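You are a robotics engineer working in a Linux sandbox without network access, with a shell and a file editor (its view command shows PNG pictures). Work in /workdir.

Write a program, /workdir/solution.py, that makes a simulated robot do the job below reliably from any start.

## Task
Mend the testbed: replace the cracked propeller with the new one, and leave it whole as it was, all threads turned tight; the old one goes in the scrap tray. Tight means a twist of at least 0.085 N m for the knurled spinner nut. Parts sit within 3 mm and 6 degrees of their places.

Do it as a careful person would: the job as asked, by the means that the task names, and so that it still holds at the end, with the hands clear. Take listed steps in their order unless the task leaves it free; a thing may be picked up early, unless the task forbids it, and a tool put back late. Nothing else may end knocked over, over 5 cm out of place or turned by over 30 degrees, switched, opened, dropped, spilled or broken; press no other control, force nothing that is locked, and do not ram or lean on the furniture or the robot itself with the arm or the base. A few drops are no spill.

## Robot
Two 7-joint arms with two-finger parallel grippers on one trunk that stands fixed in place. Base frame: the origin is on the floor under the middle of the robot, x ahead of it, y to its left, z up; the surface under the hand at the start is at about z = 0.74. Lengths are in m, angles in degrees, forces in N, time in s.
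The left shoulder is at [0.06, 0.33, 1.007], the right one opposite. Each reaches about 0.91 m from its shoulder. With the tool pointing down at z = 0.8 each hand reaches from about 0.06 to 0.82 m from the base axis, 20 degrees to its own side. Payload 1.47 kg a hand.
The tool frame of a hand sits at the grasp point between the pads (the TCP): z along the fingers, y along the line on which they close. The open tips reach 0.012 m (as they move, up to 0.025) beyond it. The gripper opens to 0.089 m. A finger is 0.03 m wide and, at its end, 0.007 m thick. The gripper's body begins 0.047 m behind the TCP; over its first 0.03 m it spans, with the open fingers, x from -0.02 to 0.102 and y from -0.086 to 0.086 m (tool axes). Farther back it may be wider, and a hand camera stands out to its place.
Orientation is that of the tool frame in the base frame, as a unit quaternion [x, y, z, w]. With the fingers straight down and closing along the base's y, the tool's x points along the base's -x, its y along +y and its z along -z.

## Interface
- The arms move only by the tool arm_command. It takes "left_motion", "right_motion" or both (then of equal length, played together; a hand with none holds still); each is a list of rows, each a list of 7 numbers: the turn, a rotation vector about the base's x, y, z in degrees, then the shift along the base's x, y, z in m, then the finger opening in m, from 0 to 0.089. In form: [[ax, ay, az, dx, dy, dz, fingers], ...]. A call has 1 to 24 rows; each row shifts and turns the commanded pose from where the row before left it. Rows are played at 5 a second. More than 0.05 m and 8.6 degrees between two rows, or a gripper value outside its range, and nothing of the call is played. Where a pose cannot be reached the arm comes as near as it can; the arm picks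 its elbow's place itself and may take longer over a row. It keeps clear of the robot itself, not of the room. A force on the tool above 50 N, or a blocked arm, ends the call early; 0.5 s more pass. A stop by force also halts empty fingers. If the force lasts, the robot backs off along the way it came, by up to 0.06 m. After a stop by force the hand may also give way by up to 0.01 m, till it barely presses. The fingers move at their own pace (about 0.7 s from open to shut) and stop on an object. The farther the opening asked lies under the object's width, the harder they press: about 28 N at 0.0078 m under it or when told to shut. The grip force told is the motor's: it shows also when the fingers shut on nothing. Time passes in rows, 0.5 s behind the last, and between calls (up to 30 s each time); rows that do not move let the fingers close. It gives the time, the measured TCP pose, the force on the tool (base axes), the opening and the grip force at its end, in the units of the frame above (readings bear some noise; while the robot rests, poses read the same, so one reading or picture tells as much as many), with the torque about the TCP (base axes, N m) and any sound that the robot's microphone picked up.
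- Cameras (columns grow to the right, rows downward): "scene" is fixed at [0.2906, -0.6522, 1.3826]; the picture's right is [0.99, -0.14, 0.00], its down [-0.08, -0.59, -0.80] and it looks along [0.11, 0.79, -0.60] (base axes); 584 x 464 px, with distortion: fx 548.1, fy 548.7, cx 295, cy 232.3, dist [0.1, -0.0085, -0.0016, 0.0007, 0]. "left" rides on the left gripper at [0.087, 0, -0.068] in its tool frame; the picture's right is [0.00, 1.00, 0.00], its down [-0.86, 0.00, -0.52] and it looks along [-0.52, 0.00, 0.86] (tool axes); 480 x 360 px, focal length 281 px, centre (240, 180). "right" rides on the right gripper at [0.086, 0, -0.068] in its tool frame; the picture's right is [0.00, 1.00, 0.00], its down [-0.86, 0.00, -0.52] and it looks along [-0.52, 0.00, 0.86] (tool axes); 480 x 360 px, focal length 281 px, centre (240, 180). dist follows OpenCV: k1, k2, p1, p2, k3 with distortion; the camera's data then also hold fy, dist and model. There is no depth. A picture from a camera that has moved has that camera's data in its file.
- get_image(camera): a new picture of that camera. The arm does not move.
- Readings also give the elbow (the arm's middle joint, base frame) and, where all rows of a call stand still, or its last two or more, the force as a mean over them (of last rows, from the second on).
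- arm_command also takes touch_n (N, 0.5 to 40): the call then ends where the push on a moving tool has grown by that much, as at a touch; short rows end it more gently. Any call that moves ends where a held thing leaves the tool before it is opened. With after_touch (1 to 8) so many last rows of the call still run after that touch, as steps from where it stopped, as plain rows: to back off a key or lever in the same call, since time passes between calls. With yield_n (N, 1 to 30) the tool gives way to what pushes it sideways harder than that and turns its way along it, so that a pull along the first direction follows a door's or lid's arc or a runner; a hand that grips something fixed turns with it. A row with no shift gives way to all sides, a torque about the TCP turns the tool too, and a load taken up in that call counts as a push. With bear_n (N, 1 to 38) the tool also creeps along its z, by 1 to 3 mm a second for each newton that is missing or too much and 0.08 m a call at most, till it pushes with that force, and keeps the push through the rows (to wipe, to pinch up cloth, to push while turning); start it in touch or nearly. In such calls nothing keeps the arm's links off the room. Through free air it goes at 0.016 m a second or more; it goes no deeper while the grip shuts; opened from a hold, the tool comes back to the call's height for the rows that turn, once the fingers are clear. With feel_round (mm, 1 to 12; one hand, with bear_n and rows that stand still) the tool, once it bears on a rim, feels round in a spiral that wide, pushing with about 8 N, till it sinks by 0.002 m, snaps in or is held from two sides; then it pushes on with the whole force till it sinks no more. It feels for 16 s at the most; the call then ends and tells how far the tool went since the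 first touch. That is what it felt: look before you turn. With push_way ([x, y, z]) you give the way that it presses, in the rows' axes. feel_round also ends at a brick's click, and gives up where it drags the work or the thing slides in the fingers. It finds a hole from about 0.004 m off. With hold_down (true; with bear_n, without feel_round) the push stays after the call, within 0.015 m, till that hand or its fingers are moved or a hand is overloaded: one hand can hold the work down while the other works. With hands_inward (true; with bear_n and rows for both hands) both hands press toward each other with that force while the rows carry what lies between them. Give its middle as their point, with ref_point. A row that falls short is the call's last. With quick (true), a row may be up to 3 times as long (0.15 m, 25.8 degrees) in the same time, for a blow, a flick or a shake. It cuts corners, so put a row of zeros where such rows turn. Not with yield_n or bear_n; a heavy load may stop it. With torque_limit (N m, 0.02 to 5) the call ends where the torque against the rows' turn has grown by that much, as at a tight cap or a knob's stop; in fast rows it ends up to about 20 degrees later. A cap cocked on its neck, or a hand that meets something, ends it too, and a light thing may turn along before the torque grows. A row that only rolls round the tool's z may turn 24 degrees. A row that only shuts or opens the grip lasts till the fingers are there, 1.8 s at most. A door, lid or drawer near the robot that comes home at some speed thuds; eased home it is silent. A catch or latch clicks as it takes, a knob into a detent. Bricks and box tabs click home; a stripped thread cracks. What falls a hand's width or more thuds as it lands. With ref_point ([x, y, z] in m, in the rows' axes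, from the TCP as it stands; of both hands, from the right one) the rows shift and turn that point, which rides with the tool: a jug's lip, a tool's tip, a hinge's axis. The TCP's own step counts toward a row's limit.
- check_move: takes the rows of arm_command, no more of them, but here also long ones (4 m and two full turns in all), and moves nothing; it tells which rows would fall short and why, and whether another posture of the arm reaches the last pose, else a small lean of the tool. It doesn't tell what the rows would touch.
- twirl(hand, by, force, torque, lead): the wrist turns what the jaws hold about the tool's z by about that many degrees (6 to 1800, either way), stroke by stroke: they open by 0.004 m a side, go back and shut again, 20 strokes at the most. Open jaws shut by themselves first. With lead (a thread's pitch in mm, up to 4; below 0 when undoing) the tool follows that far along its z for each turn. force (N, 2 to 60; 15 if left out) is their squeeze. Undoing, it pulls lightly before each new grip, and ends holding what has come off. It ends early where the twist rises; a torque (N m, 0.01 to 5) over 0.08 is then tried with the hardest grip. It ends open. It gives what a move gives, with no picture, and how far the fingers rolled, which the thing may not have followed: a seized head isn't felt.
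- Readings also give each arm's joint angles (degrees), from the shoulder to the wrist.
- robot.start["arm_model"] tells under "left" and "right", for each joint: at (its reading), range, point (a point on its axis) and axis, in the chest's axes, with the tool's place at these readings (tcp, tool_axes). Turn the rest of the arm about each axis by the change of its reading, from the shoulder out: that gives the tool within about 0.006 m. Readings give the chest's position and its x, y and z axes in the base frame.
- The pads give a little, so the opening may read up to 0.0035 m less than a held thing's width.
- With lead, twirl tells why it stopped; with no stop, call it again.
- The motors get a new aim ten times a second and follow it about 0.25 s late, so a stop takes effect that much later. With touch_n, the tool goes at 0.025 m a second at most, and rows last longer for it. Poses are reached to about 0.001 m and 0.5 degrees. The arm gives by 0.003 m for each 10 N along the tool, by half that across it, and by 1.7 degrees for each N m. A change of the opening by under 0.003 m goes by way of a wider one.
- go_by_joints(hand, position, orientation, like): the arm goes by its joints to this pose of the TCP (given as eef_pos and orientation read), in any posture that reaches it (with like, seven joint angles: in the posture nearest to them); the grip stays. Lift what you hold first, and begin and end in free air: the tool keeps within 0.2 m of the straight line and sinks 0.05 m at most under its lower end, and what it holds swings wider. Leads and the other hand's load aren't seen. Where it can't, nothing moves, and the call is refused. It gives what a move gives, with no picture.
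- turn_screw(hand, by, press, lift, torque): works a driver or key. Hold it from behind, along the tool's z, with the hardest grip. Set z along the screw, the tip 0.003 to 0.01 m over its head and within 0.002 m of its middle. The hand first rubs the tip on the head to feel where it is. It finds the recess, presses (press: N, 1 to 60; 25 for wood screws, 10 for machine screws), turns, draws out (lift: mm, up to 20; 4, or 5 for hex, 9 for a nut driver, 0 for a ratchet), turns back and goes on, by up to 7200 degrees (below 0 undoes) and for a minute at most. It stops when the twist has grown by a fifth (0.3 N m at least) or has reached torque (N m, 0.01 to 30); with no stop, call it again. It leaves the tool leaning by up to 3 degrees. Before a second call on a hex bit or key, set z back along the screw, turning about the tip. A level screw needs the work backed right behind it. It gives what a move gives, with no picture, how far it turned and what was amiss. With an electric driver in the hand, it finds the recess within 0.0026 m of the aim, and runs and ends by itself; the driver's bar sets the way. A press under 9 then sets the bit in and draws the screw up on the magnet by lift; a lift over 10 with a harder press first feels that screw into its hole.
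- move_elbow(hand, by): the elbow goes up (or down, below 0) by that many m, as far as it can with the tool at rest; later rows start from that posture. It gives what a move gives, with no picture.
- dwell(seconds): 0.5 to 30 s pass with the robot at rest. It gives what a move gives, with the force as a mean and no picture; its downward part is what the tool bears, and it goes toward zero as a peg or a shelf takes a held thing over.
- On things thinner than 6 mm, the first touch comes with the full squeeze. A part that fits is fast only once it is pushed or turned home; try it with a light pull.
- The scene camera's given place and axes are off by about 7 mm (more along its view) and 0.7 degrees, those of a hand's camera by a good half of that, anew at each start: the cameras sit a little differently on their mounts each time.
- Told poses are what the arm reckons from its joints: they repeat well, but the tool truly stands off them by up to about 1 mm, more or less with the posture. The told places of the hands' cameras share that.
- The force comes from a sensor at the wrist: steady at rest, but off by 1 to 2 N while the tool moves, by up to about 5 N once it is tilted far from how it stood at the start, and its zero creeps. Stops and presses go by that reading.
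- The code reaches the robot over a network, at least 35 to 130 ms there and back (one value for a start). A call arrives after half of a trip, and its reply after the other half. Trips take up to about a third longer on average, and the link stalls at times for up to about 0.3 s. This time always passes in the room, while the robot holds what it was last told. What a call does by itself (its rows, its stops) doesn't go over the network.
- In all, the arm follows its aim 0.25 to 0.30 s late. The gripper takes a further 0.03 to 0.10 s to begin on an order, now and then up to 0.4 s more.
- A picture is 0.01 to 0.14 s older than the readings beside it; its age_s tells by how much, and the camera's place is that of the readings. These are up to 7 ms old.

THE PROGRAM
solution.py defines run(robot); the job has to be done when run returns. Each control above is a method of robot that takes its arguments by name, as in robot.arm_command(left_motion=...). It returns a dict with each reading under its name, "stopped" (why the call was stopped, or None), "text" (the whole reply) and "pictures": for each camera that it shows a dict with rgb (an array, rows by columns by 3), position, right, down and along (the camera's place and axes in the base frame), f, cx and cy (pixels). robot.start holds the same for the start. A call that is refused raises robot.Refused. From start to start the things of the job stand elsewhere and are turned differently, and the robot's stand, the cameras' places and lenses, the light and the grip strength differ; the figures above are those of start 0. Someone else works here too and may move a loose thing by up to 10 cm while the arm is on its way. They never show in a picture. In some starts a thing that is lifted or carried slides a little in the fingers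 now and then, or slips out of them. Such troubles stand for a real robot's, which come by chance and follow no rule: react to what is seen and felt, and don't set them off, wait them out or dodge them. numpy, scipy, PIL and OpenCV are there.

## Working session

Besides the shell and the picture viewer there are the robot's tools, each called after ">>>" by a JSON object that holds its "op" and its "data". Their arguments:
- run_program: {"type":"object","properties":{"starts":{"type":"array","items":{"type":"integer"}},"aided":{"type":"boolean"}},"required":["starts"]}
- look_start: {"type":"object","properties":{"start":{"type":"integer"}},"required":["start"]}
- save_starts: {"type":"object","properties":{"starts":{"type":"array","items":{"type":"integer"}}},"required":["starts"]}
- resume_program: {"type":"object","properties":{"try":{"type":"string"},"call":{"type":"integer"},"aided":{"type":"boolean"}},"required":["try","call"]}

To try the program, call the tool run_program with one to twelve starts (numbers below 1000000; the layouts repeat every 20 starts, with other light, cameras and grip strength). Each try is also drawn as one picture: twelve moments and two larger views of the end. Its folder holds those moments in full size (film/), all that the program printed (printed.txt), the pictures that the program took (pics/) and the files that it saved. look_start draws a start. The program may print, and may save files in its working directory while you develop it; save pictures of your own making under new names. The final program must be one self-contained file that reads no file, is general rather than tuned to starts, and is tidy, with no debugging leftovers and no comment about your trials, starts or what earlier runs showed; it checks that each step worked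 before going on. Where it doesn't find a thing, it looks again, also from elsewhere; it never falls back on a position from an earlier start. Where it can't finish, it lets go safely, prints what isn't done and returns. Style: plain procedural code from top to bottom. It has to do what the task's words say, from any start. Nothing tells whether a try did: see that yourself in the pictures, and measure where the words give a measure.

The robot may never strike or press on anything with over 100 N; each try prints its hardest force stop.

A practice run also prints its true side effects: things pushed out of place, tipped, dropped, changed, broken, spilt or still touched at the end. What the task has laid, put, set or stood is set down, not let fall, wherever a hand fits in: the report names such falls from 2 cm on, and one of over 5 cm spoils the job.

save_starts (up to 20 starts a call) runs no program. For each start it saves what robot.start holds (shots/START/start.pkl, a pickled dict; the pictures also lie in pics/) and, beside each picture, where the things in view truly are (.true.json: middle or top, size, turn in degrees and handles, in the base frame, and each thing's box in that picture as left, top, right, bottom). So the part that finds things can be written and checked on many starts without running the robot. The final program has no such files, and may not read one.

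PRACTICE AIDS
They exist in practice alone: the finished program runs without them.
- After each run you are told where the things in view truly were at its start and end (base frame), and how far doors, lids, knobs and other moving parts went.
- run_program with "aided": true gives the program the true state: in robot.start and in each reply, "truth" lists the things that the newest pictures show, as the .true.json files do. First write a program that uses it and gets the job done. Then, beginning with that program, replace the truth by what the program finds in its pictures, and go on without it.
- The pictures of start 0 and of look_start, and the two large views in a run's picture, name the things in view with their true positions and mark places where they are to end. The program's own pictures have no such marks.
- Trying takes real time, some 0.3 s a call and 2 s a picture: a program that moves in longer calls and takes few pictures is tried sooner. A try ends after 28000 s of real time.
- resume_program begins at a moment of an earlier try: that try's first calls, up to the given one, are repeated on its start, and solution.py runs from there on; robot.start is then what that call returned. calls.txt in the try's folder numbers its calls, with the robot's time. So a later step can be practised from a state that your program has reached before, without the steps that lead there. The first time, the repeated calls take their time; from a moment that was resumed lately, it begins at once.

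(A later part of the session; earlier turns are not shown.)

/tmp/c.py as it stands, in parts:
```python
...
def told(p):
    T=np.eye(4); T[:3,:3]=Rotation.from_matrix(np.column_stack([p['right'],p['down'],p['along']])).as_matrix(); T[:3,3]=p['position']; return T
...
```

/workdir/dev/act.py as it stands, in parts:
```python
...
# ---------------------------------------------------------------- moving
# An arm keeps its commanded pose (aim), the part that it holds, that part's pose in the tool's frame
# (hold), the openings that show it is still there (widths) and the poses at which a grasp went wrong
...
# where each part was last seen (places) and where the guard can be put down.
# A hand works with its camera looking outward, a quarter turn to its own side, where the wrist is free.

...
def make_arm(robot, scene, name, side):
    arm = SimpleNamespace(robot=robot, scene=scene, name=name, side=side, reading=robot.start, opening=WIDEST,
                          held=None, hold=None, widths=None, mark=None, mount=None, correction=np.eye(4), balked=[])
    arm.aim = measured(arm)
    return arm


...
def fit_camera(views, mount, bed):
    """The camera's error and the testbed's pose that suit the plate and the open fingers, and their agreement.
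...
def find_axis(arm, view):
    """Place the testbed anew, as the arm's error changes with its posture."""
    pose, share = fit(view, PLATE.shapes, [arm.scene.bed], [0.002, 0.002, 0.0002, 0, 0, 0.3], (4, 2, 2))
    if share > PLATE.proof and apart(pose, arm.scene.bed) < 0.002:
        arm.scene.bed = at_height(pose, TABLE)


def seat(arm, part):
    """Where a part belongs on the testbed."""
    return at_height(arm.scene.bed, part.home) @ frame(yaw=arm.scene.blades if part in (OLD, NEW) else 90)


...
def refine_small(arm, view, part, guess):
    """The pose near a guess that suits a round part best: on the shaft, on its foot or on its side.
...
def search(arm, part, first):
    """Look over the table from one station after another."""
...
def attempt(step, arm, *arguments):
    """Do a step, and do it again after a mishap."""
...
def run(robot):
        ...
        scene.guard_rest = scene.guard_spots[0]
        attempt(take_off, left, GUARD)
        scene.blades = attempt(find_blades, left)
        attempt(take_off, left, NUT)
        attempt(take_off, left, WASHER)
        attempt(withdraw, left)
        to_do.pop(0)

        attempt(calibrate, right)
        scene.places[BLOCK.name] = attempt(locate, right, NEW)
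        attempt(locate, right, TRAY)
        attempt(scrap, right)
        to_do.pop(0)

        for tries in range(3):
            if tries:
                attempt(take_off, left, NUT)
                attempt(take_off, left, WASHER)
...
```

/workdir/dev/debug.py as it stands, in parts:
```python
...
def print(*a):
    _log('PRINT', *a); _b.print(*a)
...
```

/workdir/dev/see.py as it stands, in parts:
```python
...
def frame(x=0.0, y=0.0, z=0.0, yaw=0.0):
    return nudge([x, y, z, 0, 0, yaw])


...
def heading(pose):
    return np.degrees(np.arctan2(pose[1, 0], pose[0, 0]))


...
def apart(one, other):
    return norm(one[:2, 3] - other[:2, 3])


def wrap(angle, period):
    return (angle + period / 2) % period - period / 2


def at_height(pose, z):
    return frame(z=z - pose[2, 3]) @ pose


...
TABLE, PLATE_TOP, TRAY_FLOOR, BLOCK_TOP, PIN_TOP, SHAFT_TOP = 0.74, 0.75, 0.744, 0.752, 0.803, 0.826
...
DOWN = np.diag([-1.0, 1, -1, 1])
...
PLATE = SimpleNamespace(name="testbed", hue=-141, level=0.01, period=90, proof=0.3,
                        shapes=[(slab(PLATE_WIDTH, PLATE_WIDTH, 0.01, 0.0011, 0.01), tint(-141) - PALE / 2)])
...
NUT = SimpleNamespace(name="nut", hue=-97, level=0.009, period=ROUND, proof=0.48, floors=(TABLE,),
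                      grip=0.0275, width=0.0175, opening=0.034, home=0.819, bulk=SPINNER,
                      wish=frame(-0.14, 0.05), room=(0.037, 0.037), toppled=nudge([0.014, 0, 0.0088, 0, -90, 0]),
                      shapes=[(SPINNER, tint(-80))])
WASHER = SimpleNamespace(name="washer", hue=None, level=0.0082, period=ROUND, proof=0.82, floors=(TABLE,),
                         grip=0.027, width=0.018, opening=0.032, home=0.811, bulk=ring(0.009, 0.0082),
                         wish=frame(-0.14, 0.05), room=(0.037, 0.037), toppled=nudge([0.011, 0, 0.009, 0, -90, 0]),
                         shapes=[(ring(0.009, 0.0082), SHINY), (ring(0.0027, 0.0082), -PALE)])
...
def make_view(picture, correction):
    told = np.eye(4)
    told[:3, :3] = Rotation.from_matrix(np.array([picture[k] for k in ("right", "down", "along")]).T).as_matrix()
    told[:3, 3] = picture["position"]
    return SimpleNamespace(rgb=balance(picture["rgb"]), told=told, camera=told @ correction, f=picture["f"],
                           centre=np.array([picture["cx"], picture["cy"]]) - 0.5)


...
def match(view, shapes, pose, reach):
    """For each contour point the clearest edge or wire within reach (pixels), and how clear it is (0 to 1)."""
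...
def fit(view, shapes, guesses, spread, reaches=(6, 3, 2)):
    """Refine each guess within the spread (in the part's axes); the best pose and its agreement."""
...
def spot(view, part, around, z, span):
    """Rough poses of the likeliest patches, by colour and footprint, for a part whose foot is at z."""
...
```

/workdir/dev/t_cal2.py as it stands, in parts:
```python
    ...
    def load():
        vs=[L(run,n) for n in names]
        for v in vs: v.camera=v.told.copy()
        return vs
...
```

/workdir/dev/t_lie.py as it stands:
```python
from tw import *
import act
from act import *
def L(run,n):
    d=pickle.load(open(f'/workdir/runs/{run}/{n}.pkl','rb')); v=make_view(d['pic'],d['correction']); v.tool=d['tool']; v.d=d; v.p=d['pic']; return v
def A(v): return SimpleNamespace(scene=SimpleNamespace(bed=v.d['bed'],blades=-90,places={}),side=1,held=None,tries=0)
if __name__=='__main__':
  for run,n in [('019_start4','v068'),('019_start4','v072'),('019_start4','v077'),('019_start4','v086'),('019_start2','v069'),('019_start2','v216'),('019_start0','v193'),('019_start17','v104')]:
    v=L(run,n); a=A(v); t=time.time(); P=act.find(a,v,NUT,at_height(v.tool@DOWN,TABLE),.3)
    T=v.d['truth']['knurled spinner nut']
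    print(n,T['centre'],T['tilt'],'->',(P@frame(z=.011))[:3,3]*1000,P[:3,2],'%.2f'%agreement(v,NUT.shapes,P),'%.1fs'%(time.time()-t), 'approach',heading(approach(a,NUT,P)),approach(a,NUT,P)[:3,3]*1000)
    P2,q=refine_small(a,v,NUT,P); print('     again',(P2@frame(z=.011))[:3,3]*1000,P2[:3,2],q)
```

```bash
cd /workdir/dev; cat tw.py | head -20; cat > mkset.py <<'E'
# dataset of views over the axis: (label, view) from aided runs and from unaided runs (re-calibrated offline)
from t_lie import *
import glob,os,re,json,sys
from multiprocessing import Pool
def aided(f):
    run,n=f.split('/')[-2],os.path.basename(f)[:-4]
    d=pickle.load(open(f,'rb'))
    if d.get('bed') is None or d['held'] or d['hand']!='left' or apart(d['tool'],d['bed'])>0.02 or not 0.855<d['tool'][2,3]<0.9 or not d['truth']: return None
    T=d['truth']
    on=lambda k: k in T and norm(np.array(T[k]['centre'][:2])-d['bed'][:2,3])<0.01
    if on('wire guard'): return None
    return (run+'/'+n,('W' if on('thick washer') else '-')+('N' if on('knurled spinner nut') else '-')+('P' if on('new propeller') else 'O' if on('cracked propeller') else '-'),d['pic'],d['correction'],d['tool'],d['bed'])
def pic(run,n):
    p=json.load(open(f'/workdir/runs/{run}/pics/{n}.json')); p['rgb']=cv2.imread(f'/workdir/runs/{run}/pics/{n}.png')[...,::-1].copy(); return p
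def unaided(run):
    s=pickle.load(open(f'/workdir/shots/{run.split("start")[1]}/start.pkl','rb'))
    tool=frame(*s['left_eef_pos']); tool[:3,:3]=Rotation.from_quat(s['left_orientation']).as_matrix()
    mount=inv(tool)@make_view(s['pictures']['left'],np.eye(4)).told
    names=sorted(os.path.basename(f)[:-4] for f in glob.glob(f'/workdir/runs/{run}/pics/*_left.png'))[1:]
    v=make_view(pic(run,names[0]),np.eye(4)); g=spot(v,PLATE,tool,TABLE,0.4)
    pose,_=fit(v,PLATE.shapes,g,[0.01,0.01,0.01,0,0,5],(12,8,4,2)); bed=frame(*pose[:2,3],TABLE,wrap(heading(pose),90))
    corr,bed,q=fit_camera([make_view(pic(run,n),np.eye(4)) for n in names[1:4]],mount,bed); bed=at_height(bed,TABLE)
    out=[]
    for n in names[4:]:
        p=pic(run,n); t=make_view(p,corr).told@inv(mount)
        if apart(t,bed)<0.02 and 0.866<t[2,3]<0.89: out.append((run+'/'+n,'???',p,corr,t,bed))
    return out
if __name__=='__main__':
    with Pool(2) as P:
        R=[r for r in P.map(aided,sorted(glob.glob('/workdir/runs/0[234]*/v*.pkl')),50) if r]
        for o in P.map(unaided,sorted(os.path.basename(f) for f in glob.glob('/workdir/runs/044*'))): R+=o
    pickle.dump(R,open('/tmp/axis_set.pkl','wb'))
    import collections; print(collections.Counter(r[1] for r in R))
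E
time python3 mkset.py
```

```text
import sys,time; sys.path.insert(0,'/workdir/dev')
from dv import load,STARTS,show,grid,pickle,glob
from see import *
np.set_printoptions(suppress=True,linewidth=200,precision=2)
MOUNT=pickle.load(open('/workdir/dev/mount.pkl','rb')); CAL=pickle.load(open('/workdir/dev/cal1.pkl','rb'))
def V(s,n,h=None,cal=True):
    p=load(s,n); h=h or ('right' if n.startswith(('r_','old','new')) else 'left')
    v=make_view(p,CAL[s,h] if cal else np.eye(4)); v.p=p; v.tool=v.told@inv(MOUNT[s,h]); return v
NAME={'guard':'wire guard','nut':'knurled spinner nut','washer':'thick washer'}
def true(v,part):
    if part is PLATE:
        return None
    t=v.p['truth'][NAME.get(part.name,part.name)]; c=t['centre']
    return frame(c[0],c[1],t['foot_top_z'][0],t['yaw'])
def axis(s):
    c=np.array(load(s,'r_survey')['truth']['wire guard']['centre'])*[1,1,0]
    c=np.round((c-[.013,0,0])/.05)*.05+[.013,0,0]
    return frame(c[0],c[1],TABLE)
def err(P,T,period):
    d,r=difference(T,P); return np.r_[d*1000,wrap(heading(P)-heading(T),period) if period else 0,tilt(P)]
Counter({'WNP': 151, 'WNO': 105, '???': 94, 'W-O': 65, 'W-P': 52, '--O': 31, '--P': 7})
real	0m22.517s
user	0m22.450s
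sys	0m3.946s
```

```bash
cd /workdir/dev; cat > t_w2.py <<'E'
from t_lie import *
import collections
from multiprocessing import Pool
R=pickle.load(open('/tmp/axis_set.pkl','rb'))
def mk(r):
    v=make_view(r[2],r[3]); v.tool=r[4]; a=SimpleNamespace(scene=SimpleNamespace(bed=r[5],blades=-90,places={}),side=1,held=None); find_axis(a,v); return v,a
def one(r):
    v,a=mk(r); S=seat(a,WASHER)
    p,q=refine_small(a,v,WASHER,S); pn,qn=refine_small(a,v,NUT,seat(a,NUT))
    return r[0],r[1],q,(p[2,3]-.811)*1e3,qn
if __name__=='__main__':
    O=Pool(2).map(one,R,10)
    for lab in ('W-O','W-P','--O','--P'):
        a=sorted((round(o[2],2),round(o[3],1),o[0]) for o in O if o[1]==lab); print(lab,len(a),'median',a[len(a)//2][0],'\n  low',a[:6],'\n  high',a[-4:])
    for o in O:
        if o[1]=='???' and o[4]<0.48: print(o[0],'%.2f z%.1f nut %.2f'%o[2:])
E
python3 t_w2.py | sed 's/np.float64//g'
```

```text
W-O 65 median 1.03 
  low [((0.84), (0.0), '036_start115/v076'), ((0.9), (0.0), '029_start7/v094'), ((0.93), (0.0), '022_start7/v077'), ((0.93), (0.0), '043_start115/v076'), ((0.95), (0.0), '024_start18/v292'), ((0.95), (0.0), '024_start7/v284')] 
  high [((1.08), (0.0), '025_start17/v325'), ((1.09), (0.0), '022_start8/v077'), ((1.09), (0.0), '024_start12/v077'), ((1.09), (0.0), '028_start12/v076')]
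W-P 52 median 1.01 
  low [((0.83), (0.0), '036_start115/v368'), ((0.89), (0.0), '024_start18/v449'), ((0.9), (0.0), '036_start115/v205'), ((0.91), (0.0), '043_start233/v206'), ((0.94), (0.0), '025_start7/v384'), ((0.94), (0.0), '036_start133/v206')] 
  high [((1.07), (0.0), '025_start8/v456'), ((1.07), (0.0), '036_start117/v205'), ((1.08), (0.0), '022_start8/v210'), ((1.08), (0.0), '024_start16/v431')]
--O 31 median 0.5 
  low [((0.43), (0.0), '025_start14/v420'), ((0.46), (-4.0), '025_start14/v469'), ((0.46), (0.0), '025_start10/v266'), ((0.46), (10.4), '025_start14/v518'), ((0.46), (11.7), '025_start14/v209'), ((0.47), (-3.5), '029_start3/v114')] 
  high [((0.62), (-3.9), '025_start17/v510'), ((0.64), (-4.5), '025_start17/v706'), ((0.71), (-4.6), '025_start17/v342'), ((0.72), (-4.1), '025_start17/v391')]
--P 7 median 0.58 
  low [((0.44), (0.0), '025_start8/v429'), ((0.46), (0.0), '025_start7/v359'), ((0.53), (0.0), '025_start15/v234'), ((0.58), (-5.8), '025_start13/v205'), ((0.58), (0.0), '025_start8/v407'), ((0.59), (-4.6), '025_start13/v230')] 
  high [((0.58), (-5.8), '025_start13/v205'), ((0.58), (0.0), '025_start8/v407'), ((0.59), (-4.6), '025_start13/v230'), ((0.62), (-3.6), '025_start8/v385')]
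044_start1000/029_left 0.59 z0.0 nut 0.31
044_start1000/092_left 1.06 z0.0 nut 0.34
044_start1000/221_left 0.60 z-3.7 nut 0.33
044_start1000/232_left 1.07 z0.0 nut 0.32
044_start1000/248_left 1.00 z0.0 nut 0.34
044_start1000/300_left 0.60 z0.0 nut 0.38
044_start1001/029_left 0.61 z0.0 nut 0.31
044_start1001/092_left 1.07 z0.0 nut 0.29
044_start1001/220_left 0.46 z10.0 nut 0.27
044_start1001/231_left 1.02 z0.0 nut 0.31
044_start1001/247_left 0.98 z0.0 nut 0.30
044_start1001/300_left 0.60 z0.0 nut 0.38
044_start1002/029_left 0.50 z0.0 nut 0.34
044_start1002/092_left 0.99 z0.0 nut 0.20
044_start1002/220_left 0.50 z0.0 nut 0.18
044_start1002/231_left 1.03 z0.0 nut 0.19
044_start1002/247_left 0.99 z0.0 nut 0.19
044_start1002/318_left 0.50 z0.0 nut 0.34
044_start1003/029_left 0.60 z0.0 nut 0.36
044_start1003/092_left 1.09 z0.0 nut 0.30
044_start1003/221_left 0.53 z-4.6 nut 0.24
044_start1003/231_left 1.04 z0.0 nut 0.34
044_start1003/247_left 1.07 z0.0 nut 0.31
044_start1003/300_left 0.57 z0.0 nut 0.37
044_start1004/029_left 0.53 z0.0 nut 0.31
044_start1004/092_left 1.01 z0.0 nut 0.30
044_start1004/220_left 0.48 z0.0 nut 0.22
044_start1004/230_left 1.03 z0.0 nut 0.29
044_start1004/246_left 0.98 z0.0 nut 0.26
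044_start1004/298_left 0.52 z0.0 nut 0.33
044_start1005/029_left 0.51 z0.0 nut 0.30
044_start1005/092_left 0.95 z0.0 nut 0.26
044_start1005/220_left 0.53 z0.0 nut 0.28
044_start1005/230_left 0.94 z0.0 nut 0.27
044_start1005/246_left 0.97 z0.0 nut 0.26
044_start1005/298_left 0.49 z0.0 nut 0.37
044_start1006/029_left 0.54 z0.0 nut 0.30
044_start1006/092_left 1.03 z0.0 nut 0.26
044_start1006/220_left 0.57 z-4.4 nut 0.19
044_start1006/231_left 1.08 z0.0 nut 0.27
044_start1006/247_left 1.02 z0.0 nut 0.20
044_start1006/299_left 0.52 z0.0 nut 0.32
044_start1007/029_left 0.57 z0.0 nut 0.32
044_start1007/092_left 1.03 z0.0 nut 0.32
044_start1007/220_left 0.54 z-3.3 nut 0.22
044_start1007/231_left 1.04 z0.0 nut 0.30
044_start1007/247_left 1.03 z0.0 nut 0.31
044_start1007/299_left 0.59 z0.0 nut 0.36
044_start1008/029_left 0.55 z0.0 nut 0.44
044_start1008/126_left 1.06 z0.0 nut 0.34
044_start1008/255_left 0.60 z-4.4 nut 0.28
044_start1008/266_left 1.06 z0.0 nut 0.33
044_start1008/293_left 1.06 z0.0 nut 0.34
044_start1008/322_left 1.07 z0.0 nut 0.31
044_start1008/333_left 0.55 z0.0 nut 0.22
044_start1008/343_left 1.05 z0.0 nut 0.35
044_start1008/359_left 1.04 z0.0 nut 0.33
044_start1008/411_left 0.65 z0.0 nut 0.45
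044_start1009/029_left 0.54 z0.0 nut 0.35
044_start1009/092_left 1.04 z0.0 nut 0.22
044_start1009/220_left 0.51 z0.0 nut 0.27
044_start1009/231_left 1.02 z0.0 nut 0.21
044_start1009/247_left 0.99 z0.0 nut 0.21
044_start1009/299_left 0.52 z0.0 nut 0.37
```

```bash
cd /workdir/dev; cat > t_w3.py <<'E'
from t_w2 import *
for r in R:
    if r[0].startswith('044') and r[0][9:13] in sys.argv[1:]:
        v,a=mk(r); print(r[0],'tool',r[4][:3,3]*1000,'tool-bed',(r[4]-a.scene.bed)[:2,3]*1000,'bed',a.scene.bed[:2,3]*1000,'cal',r[5][:2,3]*1000)
E
python3 t_w3.py 1008 1007
```

```text
044_start1007/029_left tool [413.28   0.51 881.49] tool-bed [-0.06 -0.41] bed [413.34   0.92] cal [413.36   0.56]
044_start1007/056_left tool [414.02   0.2  880.37] tool-bed [ 0.71 -0.25] bed [413.3    0.44] cal [413.36   0.56]
044_start1007/092_left tool [413.48  -0.38 873.  ] tool-bed [-0.09 -0.82] bed [413.56   0.44] cal [413.36   0.56]
044_start1007/220_left tool [413.71   0.79 870.43] tool-bed [0.33 0.25] bed [413.39   0.53] cal [413.36   0.56]
044_start1007/231_left tool [414.12   0.52 872.67] tool-bed [ 0.53 -0.21] bed [413.6    0.72] cal [413.36   0.56]
044_start1007/247_left tool [414.01   0.38 870.04] tool-bed [ 0.66 -0.16] bed [413.35   0.53] cal [413.36   0.56]
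044_start1007/259_left tool [413.51  -0.34 886.12] tool-bed [-0.04 -1.04] bed [413.56   0.69] cal [413.36   0.56]
044_start1007/271_left tool [414.06   0.72 886.85] tool-bed [0.41 0.19] bed [413.65   0.53] cal [413.36   0.56]
044_start1007/299_left tool [413.83   0.36 881.35] tool-bed [ 0.16 -0.69] bed [413.67   1.05] cal [413.36   0.56]
044_start1008/029_left tool [412.54  99.62 880.38] tool-bed [-0.13 -1.3 ] bed [412.67 100.93] cal [412.52 100.93]
044_start1008/091_left tool [412.81 100.44 881.36] tool-bed [ 0.15 -0.48] bed [412.67 100.91] cal [412.52 100.93]
044_start1008/126_left tool [413.   100.64 872.68] tool-bed [ 0.45 -0.  ] bed [412.55 100.64] cal [412.52 100.93]
044_start1008/255_left tool [415.3  101.34 869.65] tool-bed [2.77 0.74] bed [412.53 100.6 ] cal [412.52 100.93]
044_start1008/266_left tool [414.76 101.13 872.66] tool-bed [2.2  0.69] bed [412.56 100.44] cal [412.52 100.93]
044_start1008/293_left tool [414.04 101.59 872.53] tool-bed [1.36 1.16] bed [412.68 100.43] cal [412.52 100.93]
044_start1008/322_left tool [413.91 101.78 876.83] tool-bed [1.07 1.25] bed [412.84 100.53] cal [412.52 100.93]
044_start1008/333_left tool [413.46 100.28 869.13] tool-bed [0.62 0.08] bed [412.84 100.2 ] cal [412.52 100.93]
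044_start1008/343_left tool [413.26  99.9  872.11] tool-bed [ 0.37 -0.21] bed [412.9  100.11] cal [412.52 100.93]
044_start1008/359_left tool [412.06  99.47 870.3 ] tool-bed [-0.63 -0.73] bed [412.68 100.21] cal [412.52 100.93]
044_start1008/371_left tool [413.03  99.72 886.71] tool-bed [ 0.29 -0.6 ] bed [412.74 100.32] cal [412.52 100.93]
044_start1008/383_left tool [413.42  99.35 886.72] tool-bed [ 0.94 -1.1 ] bed [412.49 100.45] cal [412.52 100.93]
044_start1008/411_left tool [412.7  100.41 879.96] tool-bed [-0.12 -0.48] bed [412.82 100.89] cal [412.52 100.93]
```

```bash
cd /workdir/dev; cat > t_beds.py <<'E'
import re,glob,numpy as np
np.set_printoptions(suppress=True,precision=1,linewidth=200)
H=[];J=[];C=[]
for f in sorted(glob.glob('/workdir/runs/0[234]*/out.txt')):
    if f.split('/')[-2][:3] not in('025','026','027','028','029','034','036','038','043'): continue
    hand='left'; last={}; cal={}; prev=None
    for l in open(f):
        m=re.search(r'#\d+ (\w+) (left|right)',l)
        if m: hand=m[2]; step=m[1]
        m=re.search(r'-> \((\S+) (\S+) 0.7400 y\S+ t\S+\) \[',l)
        if m:
            p=np.array([float(m[1]),float(m[2])])*1e3; cal[hand]=p; prev=p
        m=re.search(r'axis (v\d+) \((\S+) (\S+) .* q (\S+)',l)
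        if m:
            p=np.array([float(m[2]),float(m[3])])*1e3
            if hand in cal: C.append((round(float(np.linalg.norm(p-cal[hand])),1),f.split('/')[-2],m[1],hand,float(m[4])))
            if hand in last: J.append((round(float(np.linalg.norm(p-last[hand])),1),f.split('/')[-2],m[1],hand))
            last[hand]=p
    if len(last)==2: H.append((round(float(np.linalg.norm(last['left']-last['right'])),1),f.split('/')[-2]))
print('hands',len(H),sorted(H)[len(H)//2],sorted(H)[-8:])
print('jumps',len(J),sorted(J)[len(J)//2],sorted(J)[-8:])
print('from cal',len(C),sorted(C)[len(C)//2],sorted(C)[-12:])
E
python3 t_beds.py; grep -n "scene.bed\|bed=" see.py act.py | wc -l; grep -n "scene.bed\|bed=\|(bed)" see.py act.py debug.py | grep -v "arm.scene.bed"
```

```text
hands 42 (0.8, '043_start223') [(1.1, '029_start0'), (1.3, '043_start233'), (1.5, '029_start9'), (1.6, '036_start115'), (1.7, '043_start139'), (1.8, '034_start10'), (1.8, '043_start115'), (2.4, '036_start139')]
jumps 680 (0.2, '036_start122', 'v232', 'left') [(1.2, '043_start296', 'v039', 'left'), (1.3, '036_start115', 'v423', 'left'), (1.4, '043_start115', 'v076', 'left'), (1.5, '036_start115', 'v076', 'left'), (1.6, '036_start115', 'v358', 'left'), (1.7, '036_start115', 'v368', 'left'), (1.9, '036_start139', 'v330', 'left'), (2.2, '036_start139', 'v237', 'left')]
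from cal 791 (0.3, '036_start108', 'v274', 'left', 0.57) [(2.2, '036_start115', 'v387', 'left', 0.27), (2.2, '036_start115', 'v404', 'left', 0.4), (2.3, '036_start115', 'v245', 'left', 0.3), (2.3, '036_start115', 'v256', 'left', 0.3), (2.3, '043_start115', 'v245', 'left', 0.34), (2.4, '036_start115', 'v261', 'left', 0.38), (2.4, '036_start115', 'v423', 'left', 0.34), (2.5, '043_start115', 'v264', 'left', 0.3), (2.7, '036_start139', 'v237', 'left', 0.52), (2.7, '036_start139', 'v241', 'left', 0.5), (2.7, '036_start139', 'v248', 'left', 0.56), (2.7, '036_start139', 'v326', 'left', 0.53)]
15
act.py:5:# (balked). Both arms share the scene: the testbed's pose (bed), the turn of its propeller (blades),
act.py:723:    scene = SimpleNamespace(bed=None, blades=-90, places={}, guard_rest=None, guard_spots=[])
act.py:729:        scene.bed = attempt(find_testbed, left)
```

```bash
cd /workdir/runs; for r in 036_start139 043_start139 043_start115; do echo == $r; grep -E "calibrate|-> \(.*\[|axis|insert|sank|feel|PRINT|went" $r/out.txt | cut -c1-150 | sed 's/ 0.7400//; s/ t0.0//' | awk '{$1="";printf "%s\n",$0}' | paste -sd'|' | cut -c1-2600; done
```

```text
== 036_start139
 #4 calibrate left| -> (0.4620 0.1008 y0.1) [-1.2 0.5 2.3 -0.1 -0.2 -0.2]| axis v023 (0.4626 0.1006 y0.1) q 0.49| PRINT Mishap: the guard has slipped out| axis v067 (0.4626 0.1007 y0.1) q 0.58| axis v097 (0.4624 0.1007 y0.1) q 0.55| PRINT Mishap: the washer has slipped out| axis v113 (0.4626 0.1007 y0.1) q 0.53| #139 calibrate right| -> (0.4644 0.0997 y-0.1) [-3. 2. 2.5 0. 0.2 -0. ]| axis v169 (0.4644 0.0994 y-0.1) q 0.54| #195 insert right new propeller| axis v210 (0.4647 0.0998 y-0.1) q 0.51| axis v214 (0.4645 0.0995 y-0.1) q 0.51| axis v220 (0.4644 0.0995 y-0.1) q 0.52| #222 insert left washer| axis v237 (0.4644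 0.0995 y-0.1) q 0.52| axis v241 (0.4644 0.0995 y-0.1) q 0.50| #244 arm_command [0.4636, 0.1007, 0.8379] w 0.0169 F [-0.1, 0.0, 1.5] ['the left tool went since the first touch: [-0.0012, 0.0015, -0.0154]| axis v248 (0.4644 0.0995 y-0.1) q 0.56| #248 insert left nut| PRINT Mishap: the nut has slipped out| #263 insert left nut| axis v326 (0.4644 0.0995 y-0.1) q 0.53| axis v330 (0.4628 0.1006 y0.1) q 0.48| axis v339 (0.4625 0.1009 y0.1) q 0.57| axis v349 (0.4625 0.1010 y0.1) q 0.58| axis v353 (0.4625 0.1005 y0.1) q 0.55| #353 insert left guard| axis v368 (0.4624 0.1010 y0.1) q 0.47| axis v372 (0.4626 0.1009 y0.0) q 0.44| axis v380 (0.4625 0.1009 y0.1) q 0.49| PRINT The testbed is mended.
== 043_start139
 #4 calibrate left| -> (0.4625 0.1003 y0.1) [-1.1 0.8 2.2 0. -0.3 -0.2]| axis v020 (0.4627 0.1002 y0.1) q 0.50| axis v043 (0.4627 0.1000 y0.1) q 0.55| axis v046 (0.4628 0.1000 y0.1) q 0.57| axis v076 (0.4629 0.1000 y0.1) q 0.56| #97 calibrate right| -> (0.4641 0.0997 y-0.2) [-3. 1.8 2.6 -0. 0.1 0. ]| axis v127 (0.4643 0.0993 y-0.2) q 0.49| #153 insert right new propeller| axis v168 (0.4643 0.0994 y-0.2) q 0.52| axis v172 (0.4642 0.0995 y-0.2) q 0.49| axis v178 (0.4643 0.0995 y-0.2) q 0.50| #180 insert left washer| axis v195 (0.4629 0.0998 y0.1) q 0.53| axis v199 (0.4628 0.1000 y0.1) q 0.50| #202 arm_command [0.4621, 0.1004, 0.8386] w 0.018 F [0.6, 0.7, 1.3] ['the left tool went since the first touch: [-0.0007, 0.0004, -0.0001]',| axis v206 (0.4628 0.1001 y0.1) q 0.55| #206 insert left nut| axis v221 (0.4627 0.0999 y0.1) q 0.53| axis v225 (0.4627 0.1000 y0.1) q 0.50| axis v232 (0.4631 0.1006 y0.1) q 0.58| axis v242 (0.4628 0.1004 y0.1) q 0.57| axis v246 (0.4631 0.1003 y0.1) q 0.51| #246 insert left guard| axis v261 (0.4629 0.0998 y0.0) q 0.45| axis v265 (0.4629 0.1005 y0.1) q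 0.43| axis v273 (0.4627 0.1002 y0.1) q 0.50| PRINT The testbed is mended.
== 043_start115
 #4 calibrate left| -> (0.4638 0.1499 y0.3) [ 0.3 0.3 -6.2 -0.2 0. -0.2]| axis v020 (0.4636 0.1498 y0.1) q 0.42| axis v043 (0.4639 0.1500 y0.1) q 0.46| axis v046 (0.4638 0.1498 y0.1) q 0.47| axis v076 (0.4646 0.1509 y0.2) q 0.49| #97 calibrate right| -> (0.4631 0.1507 y-0.0) [ 1.5 -2.3 -2.6 0.1 -0.1 0.2]| axis v127 (0.4633 0.1505 y0.1) q 0.56| #153 insert right new propeller| axis v168 (0.4633 0.1505 y0.1) q 0.57| axis v172 (0.4631 0.1505 y0.1) q 0.53| axis v178 (0.4631 0.1506 y0.1) q 0.53| #180 insert left washer| axis v195 (0.4641 0.1516 y0.2) q 0.32| axis v199 (0.4641 0.1516 y0.2) q 0.26| axis v205 (0.4639 0.1519 y0.2) q 0.33| #205 insert left nut| axis v220 (0.4639 0.1519 y0.2) q 0.30| axis v224 (0.4639 0.1519 y0.2) q 0.27| axis v231 (0.4643 0.1517 y0.1) q 0.45| axis v241 (0.4645 0.1514 y0.2) q 0.52| axis v245 (0.4651 0.1518 y0.3) q 0.34| #245 insert left guard| axis v260 (0.4640 0.1518 y0.2) q 0.38| axis v264 (0.4639 0.1524 y0.2) q 0.30| #267 arm_command [0.4637, 0.1513, 0.8837] w 0.0242 F [-1.8, 0.1, 0.8] ['the left tool went since the first touch: [-0.0004, -0.0012, -0.0111| axis v273 (0.4643 0.1519 y0.1) q 0.38| PRINT The testbed is mended.
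```

```bash
cd /workdir/dev; cp act.py act_v6b.py; python3 - <<'E'
s=open('act.py').read()
s=s.replace('arm.scene.bed','arm.bed')
old=s[s.index('# An arm keeps its commanded pose'):s.index('# A hand works with its camera')]
new='''# An arm keeps its commanded pose (aim), the testbed's pose as it reckons it (bed), the part that it holds,
# that part's pose in the tool's frame (hold), the openings that show it is still there (widths) and the
# poses at which a grasp went wrong (balked). Both arms share the scene: the turn of the testbed's
# propeller (blades), where each part was last seen (places) and where the guard can be put down.
'''
s=s.replace(old,new)
s=s.replace('''                          held=None, hold=None, widths=None, mark=None, mount=None, correction=np.eye(4), balked=[])''','''                          mount=None, correction=np.eye(4), bed=None,
                          held=None, hold=None, widths=None, mark=None, balked=[])''')
s=s.replace("SimpleNamespace(bed=None, blades=-90","SimpleNamespace(blades=-90")
s=s.replace("        scene.bed = attempt(find_testbed, left)","        left.bed = attempt(find_testbed, left)")
s=s.replace("        attempt(calibrate, right)\n","        right.bed = left.bed\n        attempt(calibrate, right)\n")
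open('act.py','w').write(s)
d=open('debug.py').read().replace('arm.scene.bed','arm.bed'); open('debug.py','w').write(d)
t=open('t_lie.py').read().replace("scene=SimpleNamespace(bed=v.d['bed'],blades","bed=v.d['bed'],scene=SimpleNamespace(blades"); open('t_lie.py','w').write(t)
t=open('t_w2.py').read().replace("scene=SimpleNamespace(bed=r[5],blades","bed=r[5],scene=SimpleNamespace(blades"); open('t_w2.py','w').write(t)
E
diff act_v6b.py act.py | grep -c '^>' ; grep -n "scene.bed" act.py see.py
cat > t_ax.py <<'E'
from t_lie import *
ims=[]
for run,n in [('043_start115','v020'),('043_start115','v076'),('043_start115','v199'),('043_start115','v245'),('043_start115','v264'),('043_start115','v172')]:
    v=L(run,n); im=cv2.resize(v.p['rgb'][...,::-1],None,fx=1.1,fy=1.1)
    T=frame(0.463,0.150,TABLE); pose,q=fit(v,PLATE.shapes,[v.d['bed']],[0.002,0.002,0.0002,0,0,0.3],(4,2,2))
    pts,nrm,flat,off,clear=match(v,PLATE.shapes,inv(v.camera)@pose,3)
    for f,nn,o,c in zip(flat,nrm,off,clear):
        cv2.circle(im,tuple(np.int32((f+nn*o+.5)*1.1)),1,(0,int(255*c),int(255*(1-c))),-1)
    cv2.putText(im,f'{n} {(pose-T)[:2,3]*1000} q{q:.2f}',(5,20),0,.6,(0,255,255),2); ims.append(im)
cv2.imwrite('ax115.png',np.vstack([np.hstack(ims[:3]),np.hstack(ims[3:])]))
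E
python3 t_ax.py
```

```text
22
```

View /workdir/dev/ax115.png

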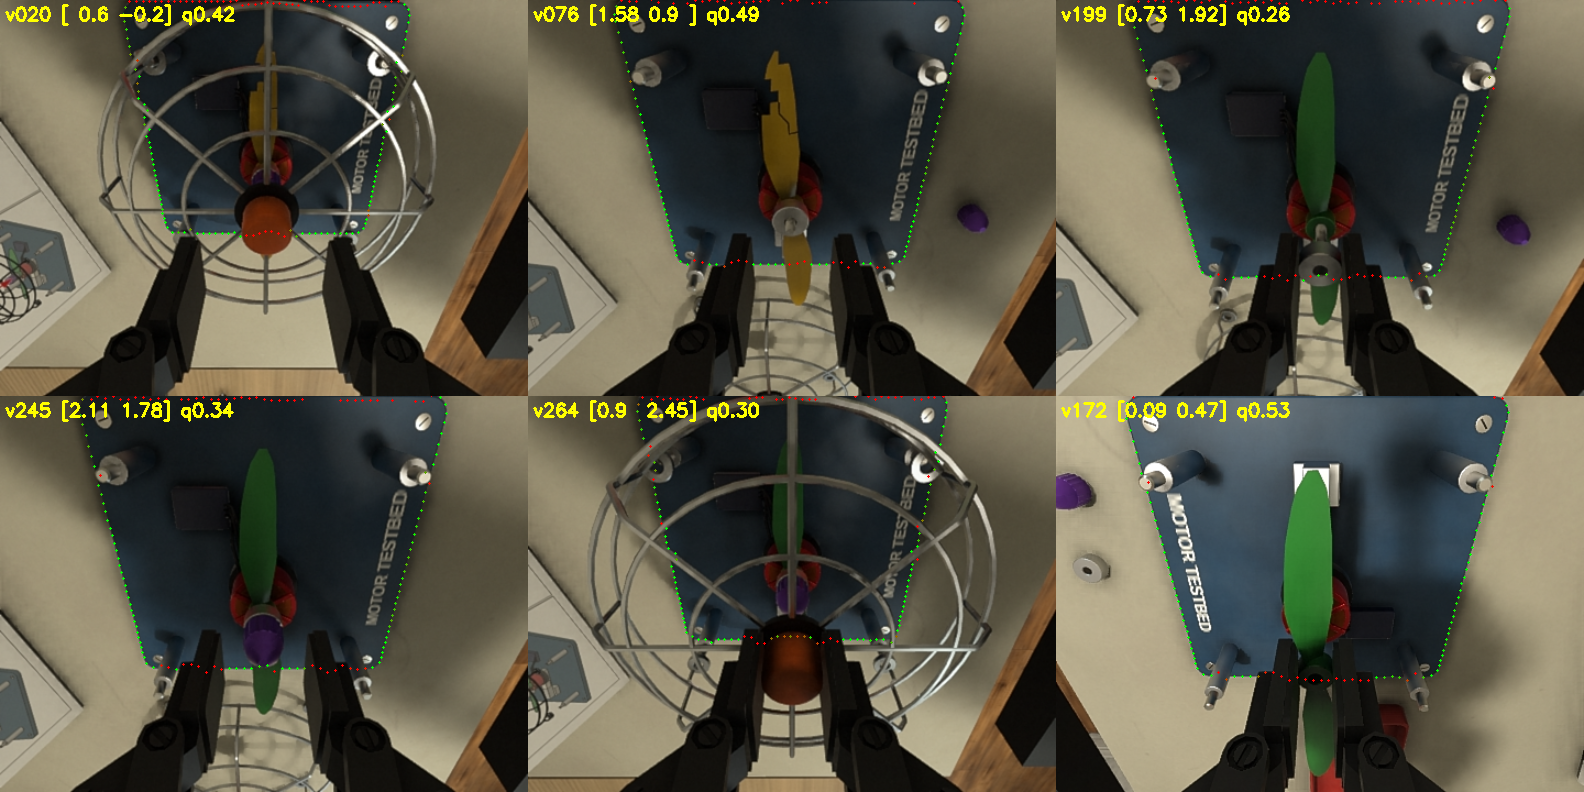

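```bash
cd /workdir/dev; cat > t_ax2.py <<'E'
from t_lie import *
import glob,os,collections
from multiprocessing import Pool
VAR={'now':([0.002,0.002,0.0002,0,0,0.3],(4,2,2)),'z1':([0.002,0.002,0.001,0,0,0.3],(4,2,2)),'z2':([0.002,0.002,0.002,0,0,0.3],(4,2,2)),'z2r6':([0.002,0.002,0.002,0,0,0.3],(6,4,2))}
def one(f):
    run,n=f.split('/')[-2],os.path.basename(f)[:-4]
    d=pickle.load(open(f,'rb'))
    if d.get('bed') is None or apart(d['tool'],d['bed'])>0.03 or d['tool'][2,3]>0.935 or np.allclose(d['correction'],np.eye(4)): return None
    v=L(run,n); b=d['bed']; T=np.round((b[:2,3]-[.013,0])/.05)*.05+[.013,0]
    out={}
    for k,(s,r) in VAR.items():
        p,q=fit(v,PLATE.shapes,[b],s,r); out[k]=np.r_[(p[:2,3]-T)*1e3,(p[2,3]-TABLE)*1e3,q]
    return run,d['hand'],n,out
if __name__=='__main__':
    F=sorted(f for g in ('036','043','029','028') for f in glob.glob(f'/workdir/runs/{g}_*/v*.pkl'))
    O=[o for o in Pool(2).map(one,F,20) if o]
    pickle.dump(O,open('/tmp/ax2.pkl','wb'))
    G=collections.defaultdict(list)
    for run,h,n,o in O: G[run,h].append(o)
    for k in VAR:
        e=np.array([o[3][k] for o in O]); r=norm(e[:,:2],axis=1)
        dev=np.concatenate([norm(np.array([o[k][:2] for o in g])-np.median([o[k][:2] for o in g],0),axis=1) for g in G.values()])
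        print(k,len(e),'err rms %.2f p95 %.2f max %.2f | dev rms %.2f p99 %.2f max %.2f | q p1 %.2f min %.2f'%(np.sqrt((r**2).mean()),np.percentile(r,95),r.max(),np.sqrt((dev**2).mean()),np.percentile(dev,99),dev.max(),np.percentile(e[:,3],1),e[:,3].min()))
    for key,g in G.items():
        a=np.mean([o['now'] for o in g],0); b=np.mean([o['z2'] for o in g],0)
        if abs(b[2])>0.9 or norm(a[:2])>1: print(key,len(g),a,b)
E
time python3 t_ax2.py
```

```text
now 685 err rms 1.02 p95 2.25 max 4.52 | dev rms 0.59 p99 2.98 max 4.56 | q p1 0.27 min 0.24
z1 685 err rms 0.93 p95 1.66 max 4.69 | dev rms 0.56 p99 2.96 max 4.60 | q p1 0.38 min 0.32
z2 685 err rms 0.93 p95 1.64 max 4.70 | dev rms 0.56 p99 2.96 max 4.60 | q p1 0.38 min 0.32
z2r6 685 err rms 0.95 p95 1.64 max 5.66 | dev rms 0.60 p99 3.59 max 5.72 | q p1 0.38 min 0.32
('028_start11', 'right') 5 [ 0.01  1.33 -0.61  0.48] [ 0.    1.25 -0.73  0.48]
('029_start14', 'left') 6 [-0.67  1.05 -0.42  0.49] [-0.67  1.09 -0.53  0.49]
('029_start14', 'right') 2 [-1.04  0.03 -0.25  0.48] [-1.04 -0.01 -0.29  0.48]
('029_start3', 'left') 7 [-0.21  0.14  0.8   0.51] [-0.22  0.12  1.03  0.52]
('029_start3', 'right') 2 [-0.54  0.93 -0.01  0.48] [-0.54  0.93 -0.01  0.48]
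('029_start5', 'right') 2 [1.03 0.06 0.06 0.51] [1.04 0.07 0.06 0.51]
('029_start9', 'right') 5 [-0.12  1.18 -0.22  0.5 ] [-0.13  1.16 -0.26  0.5 ]
('036_start108', 'right') 5 [-0.03  1.46  0.63  0.52] [-0.02  1.49  0.75  0.52]
('036_start115', 'left') 31 [0.49 2.11 0.84 0.33] [1.18 0.64 2.51 0.5 ]
('036_start139', 'right') 5 [ 1.53 -0.41  0.31  0.51] [ 1.53 -0.38  0.36  0.51]
('043_start115', 'left') 19 [1.11 1.23 1.05 0.38] [1.5  0.2  2.39 0.49]
('043_start139', 'right') 5 [ 1.25 -0.56  0.23  0.49] [ 1.25 -0.52  0.27  0.49]
('043_start223', 'left') 19 [0.22 1.14 0.2  0.52] [0.22 1.1  0.28 0.52]
('043_start233', 'right') 5 [-1.    0.21 -0.2   0.5 ] [-1.    0.18 -0.24  0.5 ]
('043_start254', 'left') 19 [0.8  0.45 0.72 0.49] [0.81 0.28 0.98 0.49]
('043_start296', 'left') 22 [-0.32  0.95 -0.28  0.47] [-0.33  1.01 -0.39  0.47]
real	0m22.092s
user	0m39.760s
sys	0m0.864s
```

```bash
cd /workdir/dev; cat > t_ax3.py <<'E'
from t_lie import *
import collections
O=pickle.load(open('/tmp/ax2.pkl','rb'))
G=collections.defaultdict(list)
for run,h,n,o in O: G[run,h].append((n,o['z1']))
ims=[]
for key,g in G.items():
    med=np.median([o[:2] for n,o in g],0)
    for n,o in g:
        if norm(o[:2]-med)>1.0:
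            v=L(key[0],n); print(key,n,o[:2]-med,'q%.2f'%o[3],'tool-bed',(v.tool-v.d['bed'])[:3,3]*1000,'yaw %.0f'%heading(v.tool@DOWN),v.d['held'])
            if norm(o[:2]-med)>1.8:
                im=v.p['rgb'][...,::-1].copy(); cv2.putText(im,key[0][4:]+n,(5,20),0,.6,(0,255,255),2); ims.append(cv2.resize(im,(360,270)))
while len(ims)%4: ims.append(ims[0]*0)
cv2.imwrite('ax_out.png',np.vstack([np.hstack(ims[i:i+4]) for i in range(0,len(ims),4)][:3]))
E
python3 t_ax3.py
```

```text
('028_start12', 'left') v027 [ 0.08 -1.89] q0.42 tool-bed [ -0.44   0.04 141.45] yaw 90 None
('028_start12', 'left') v271 [-0.02 -2.28] q0.46 tool-bed [  0.23  -0.05 142.07] yaw 90 guard
('028_start18', 'left') v027 [-0.23 -1.26] q0.38 tool-bed [ -0.31  -0.01 141.07] yaw 90 None
('028_start18', 'left') v276 [ 0.2  -1.26] q0.39 tool-bed [ -0.12  -0.46 141.79] yaw 90 guard
('029_start5', 'left') v027 [-0.03  1.96] q0.40 tool-bed [  0.02   0.27 141.1 ] yaw 90 None
('036_start106', 'left') v269 [-0.21 -1.45] q0.43 tool-bed [ -0.17   0.1  141.56] yaw 90 guard
('036_start115', 'left') v023 [-0.53 -1.03] q0.47 tool-bed [  0.46   0.59 175.95] yaw 91 None
('036_start115', 'left') v027 [-0.62 -1.17] q0.43 tool-bed [  0.09  -1.04 143.65] yaw 90 None
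('036_start115', 'left') v046 [-0.71 -1.12] q0.55 tool-bed [ -0.15  -1.   141.39] yaw 90 None
('036_start115', 'left') v050 [-0.36 -1.06] q0.46 tool-bed [  0.04  -0.27 106.41] yaw 90 None
('036_start115', 'left') v256 [0.94 0.58] q0.52 tool-bed [  0.96   0.77 123.66] yaw 49 None
('036_start117', 'left') v027 [ 0.06 -1.58] q0.42 tool-bed [ -0.5   -0.25 140.54] yaw 90 None
('036_start122', 'left') v027 [-0.21 -1.27] q0.42 tool-bed [ -0.51  -0.13 141.7 ] yaw 90 None
('036_start133', 'left') v027 [0.08 2.38] q0.39 tool-bed [ -0.12  -0.37 141.45] yaw 90 None
('036_start133', 'left') v269 [-0.13 -3.7 ] q0.41 tool-bed [ -0.69  -0.62 142.43] yaw 90 guard
('036_start139', 'left') v027 [-0.08  1.5 ] q0.42 tool-bed [ -0.13  -0.28 141.2 ] yaw 90 None
('036_start139', 'left') v376 [ 0.26 -2.74] q0.41 tool-bed [  0.46  -0.05 141.27] yaw 90 guard
('043_start115', 'left') v020 [-0.66 -1.54] q0.48 tool-bed [  0.61  -0.54 175.88] yaw 90 None
('043_start115', 'left') v043 [-0.63 -1.08] q0.52 tool-bed [ -0.77   0.09 123.87] yaw 90 None
('043_start115', 'left') v046 [-0.56 -1.38] q0.55 tool-bed [ -0.21  -0.52 142.05] yaw 90 None
('043_start115', 'left') v050 [-0.41 -1.06] q0.45 tool-bed [  0.37  -0.18 106.09] yaw 90 None
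('043_start139', 'left') v269 [-0.23 -2.84] q0.40 tool-bed [ -0.79   0.22 142.06] yaw 90 guard
('043_start211', 'left') v024 [-0.    3.98] q0.39 tool-bed [ -0.34   0.15 141.19] yaw 90 None
('043_start211', 'left') v298 [ 0.14 -4.59] q0.39 tool-bed [ -0.2   -0.07 142.04] yaw 90 guard
('043_start212', 'left') v024 [ 0.24 -1.49] q0.38 tool-bed [  0.53   0.02 140.36] yaw 90 None
('043_start212', 'left') v276 [-0.19 -3.89] q0.39 tool-bed [ -0.63   0.18 142.37] yaw 90 guard
('043_start233', 'left') v024 [-0.02  2.58] q0.39 tool-bed [  0.06   0.11 141.09] yaw 90 None
('043_start233', 'left') v269 [ 0.19 -3.57] q0.39 tool-bed [ -0.1    1.06 142.17] yaw 90 guard
('043_start275', 'left') v024 [-0.2   3.71] q0.36 tool-bed [ -0.49  -0.19 141.11] yaw 90 None
('043_start275', 'left') v269 [ 0.  -4.6] q0.39 tool-bed [ -0.08  -0.63 141.82] yaw 90 guard
```

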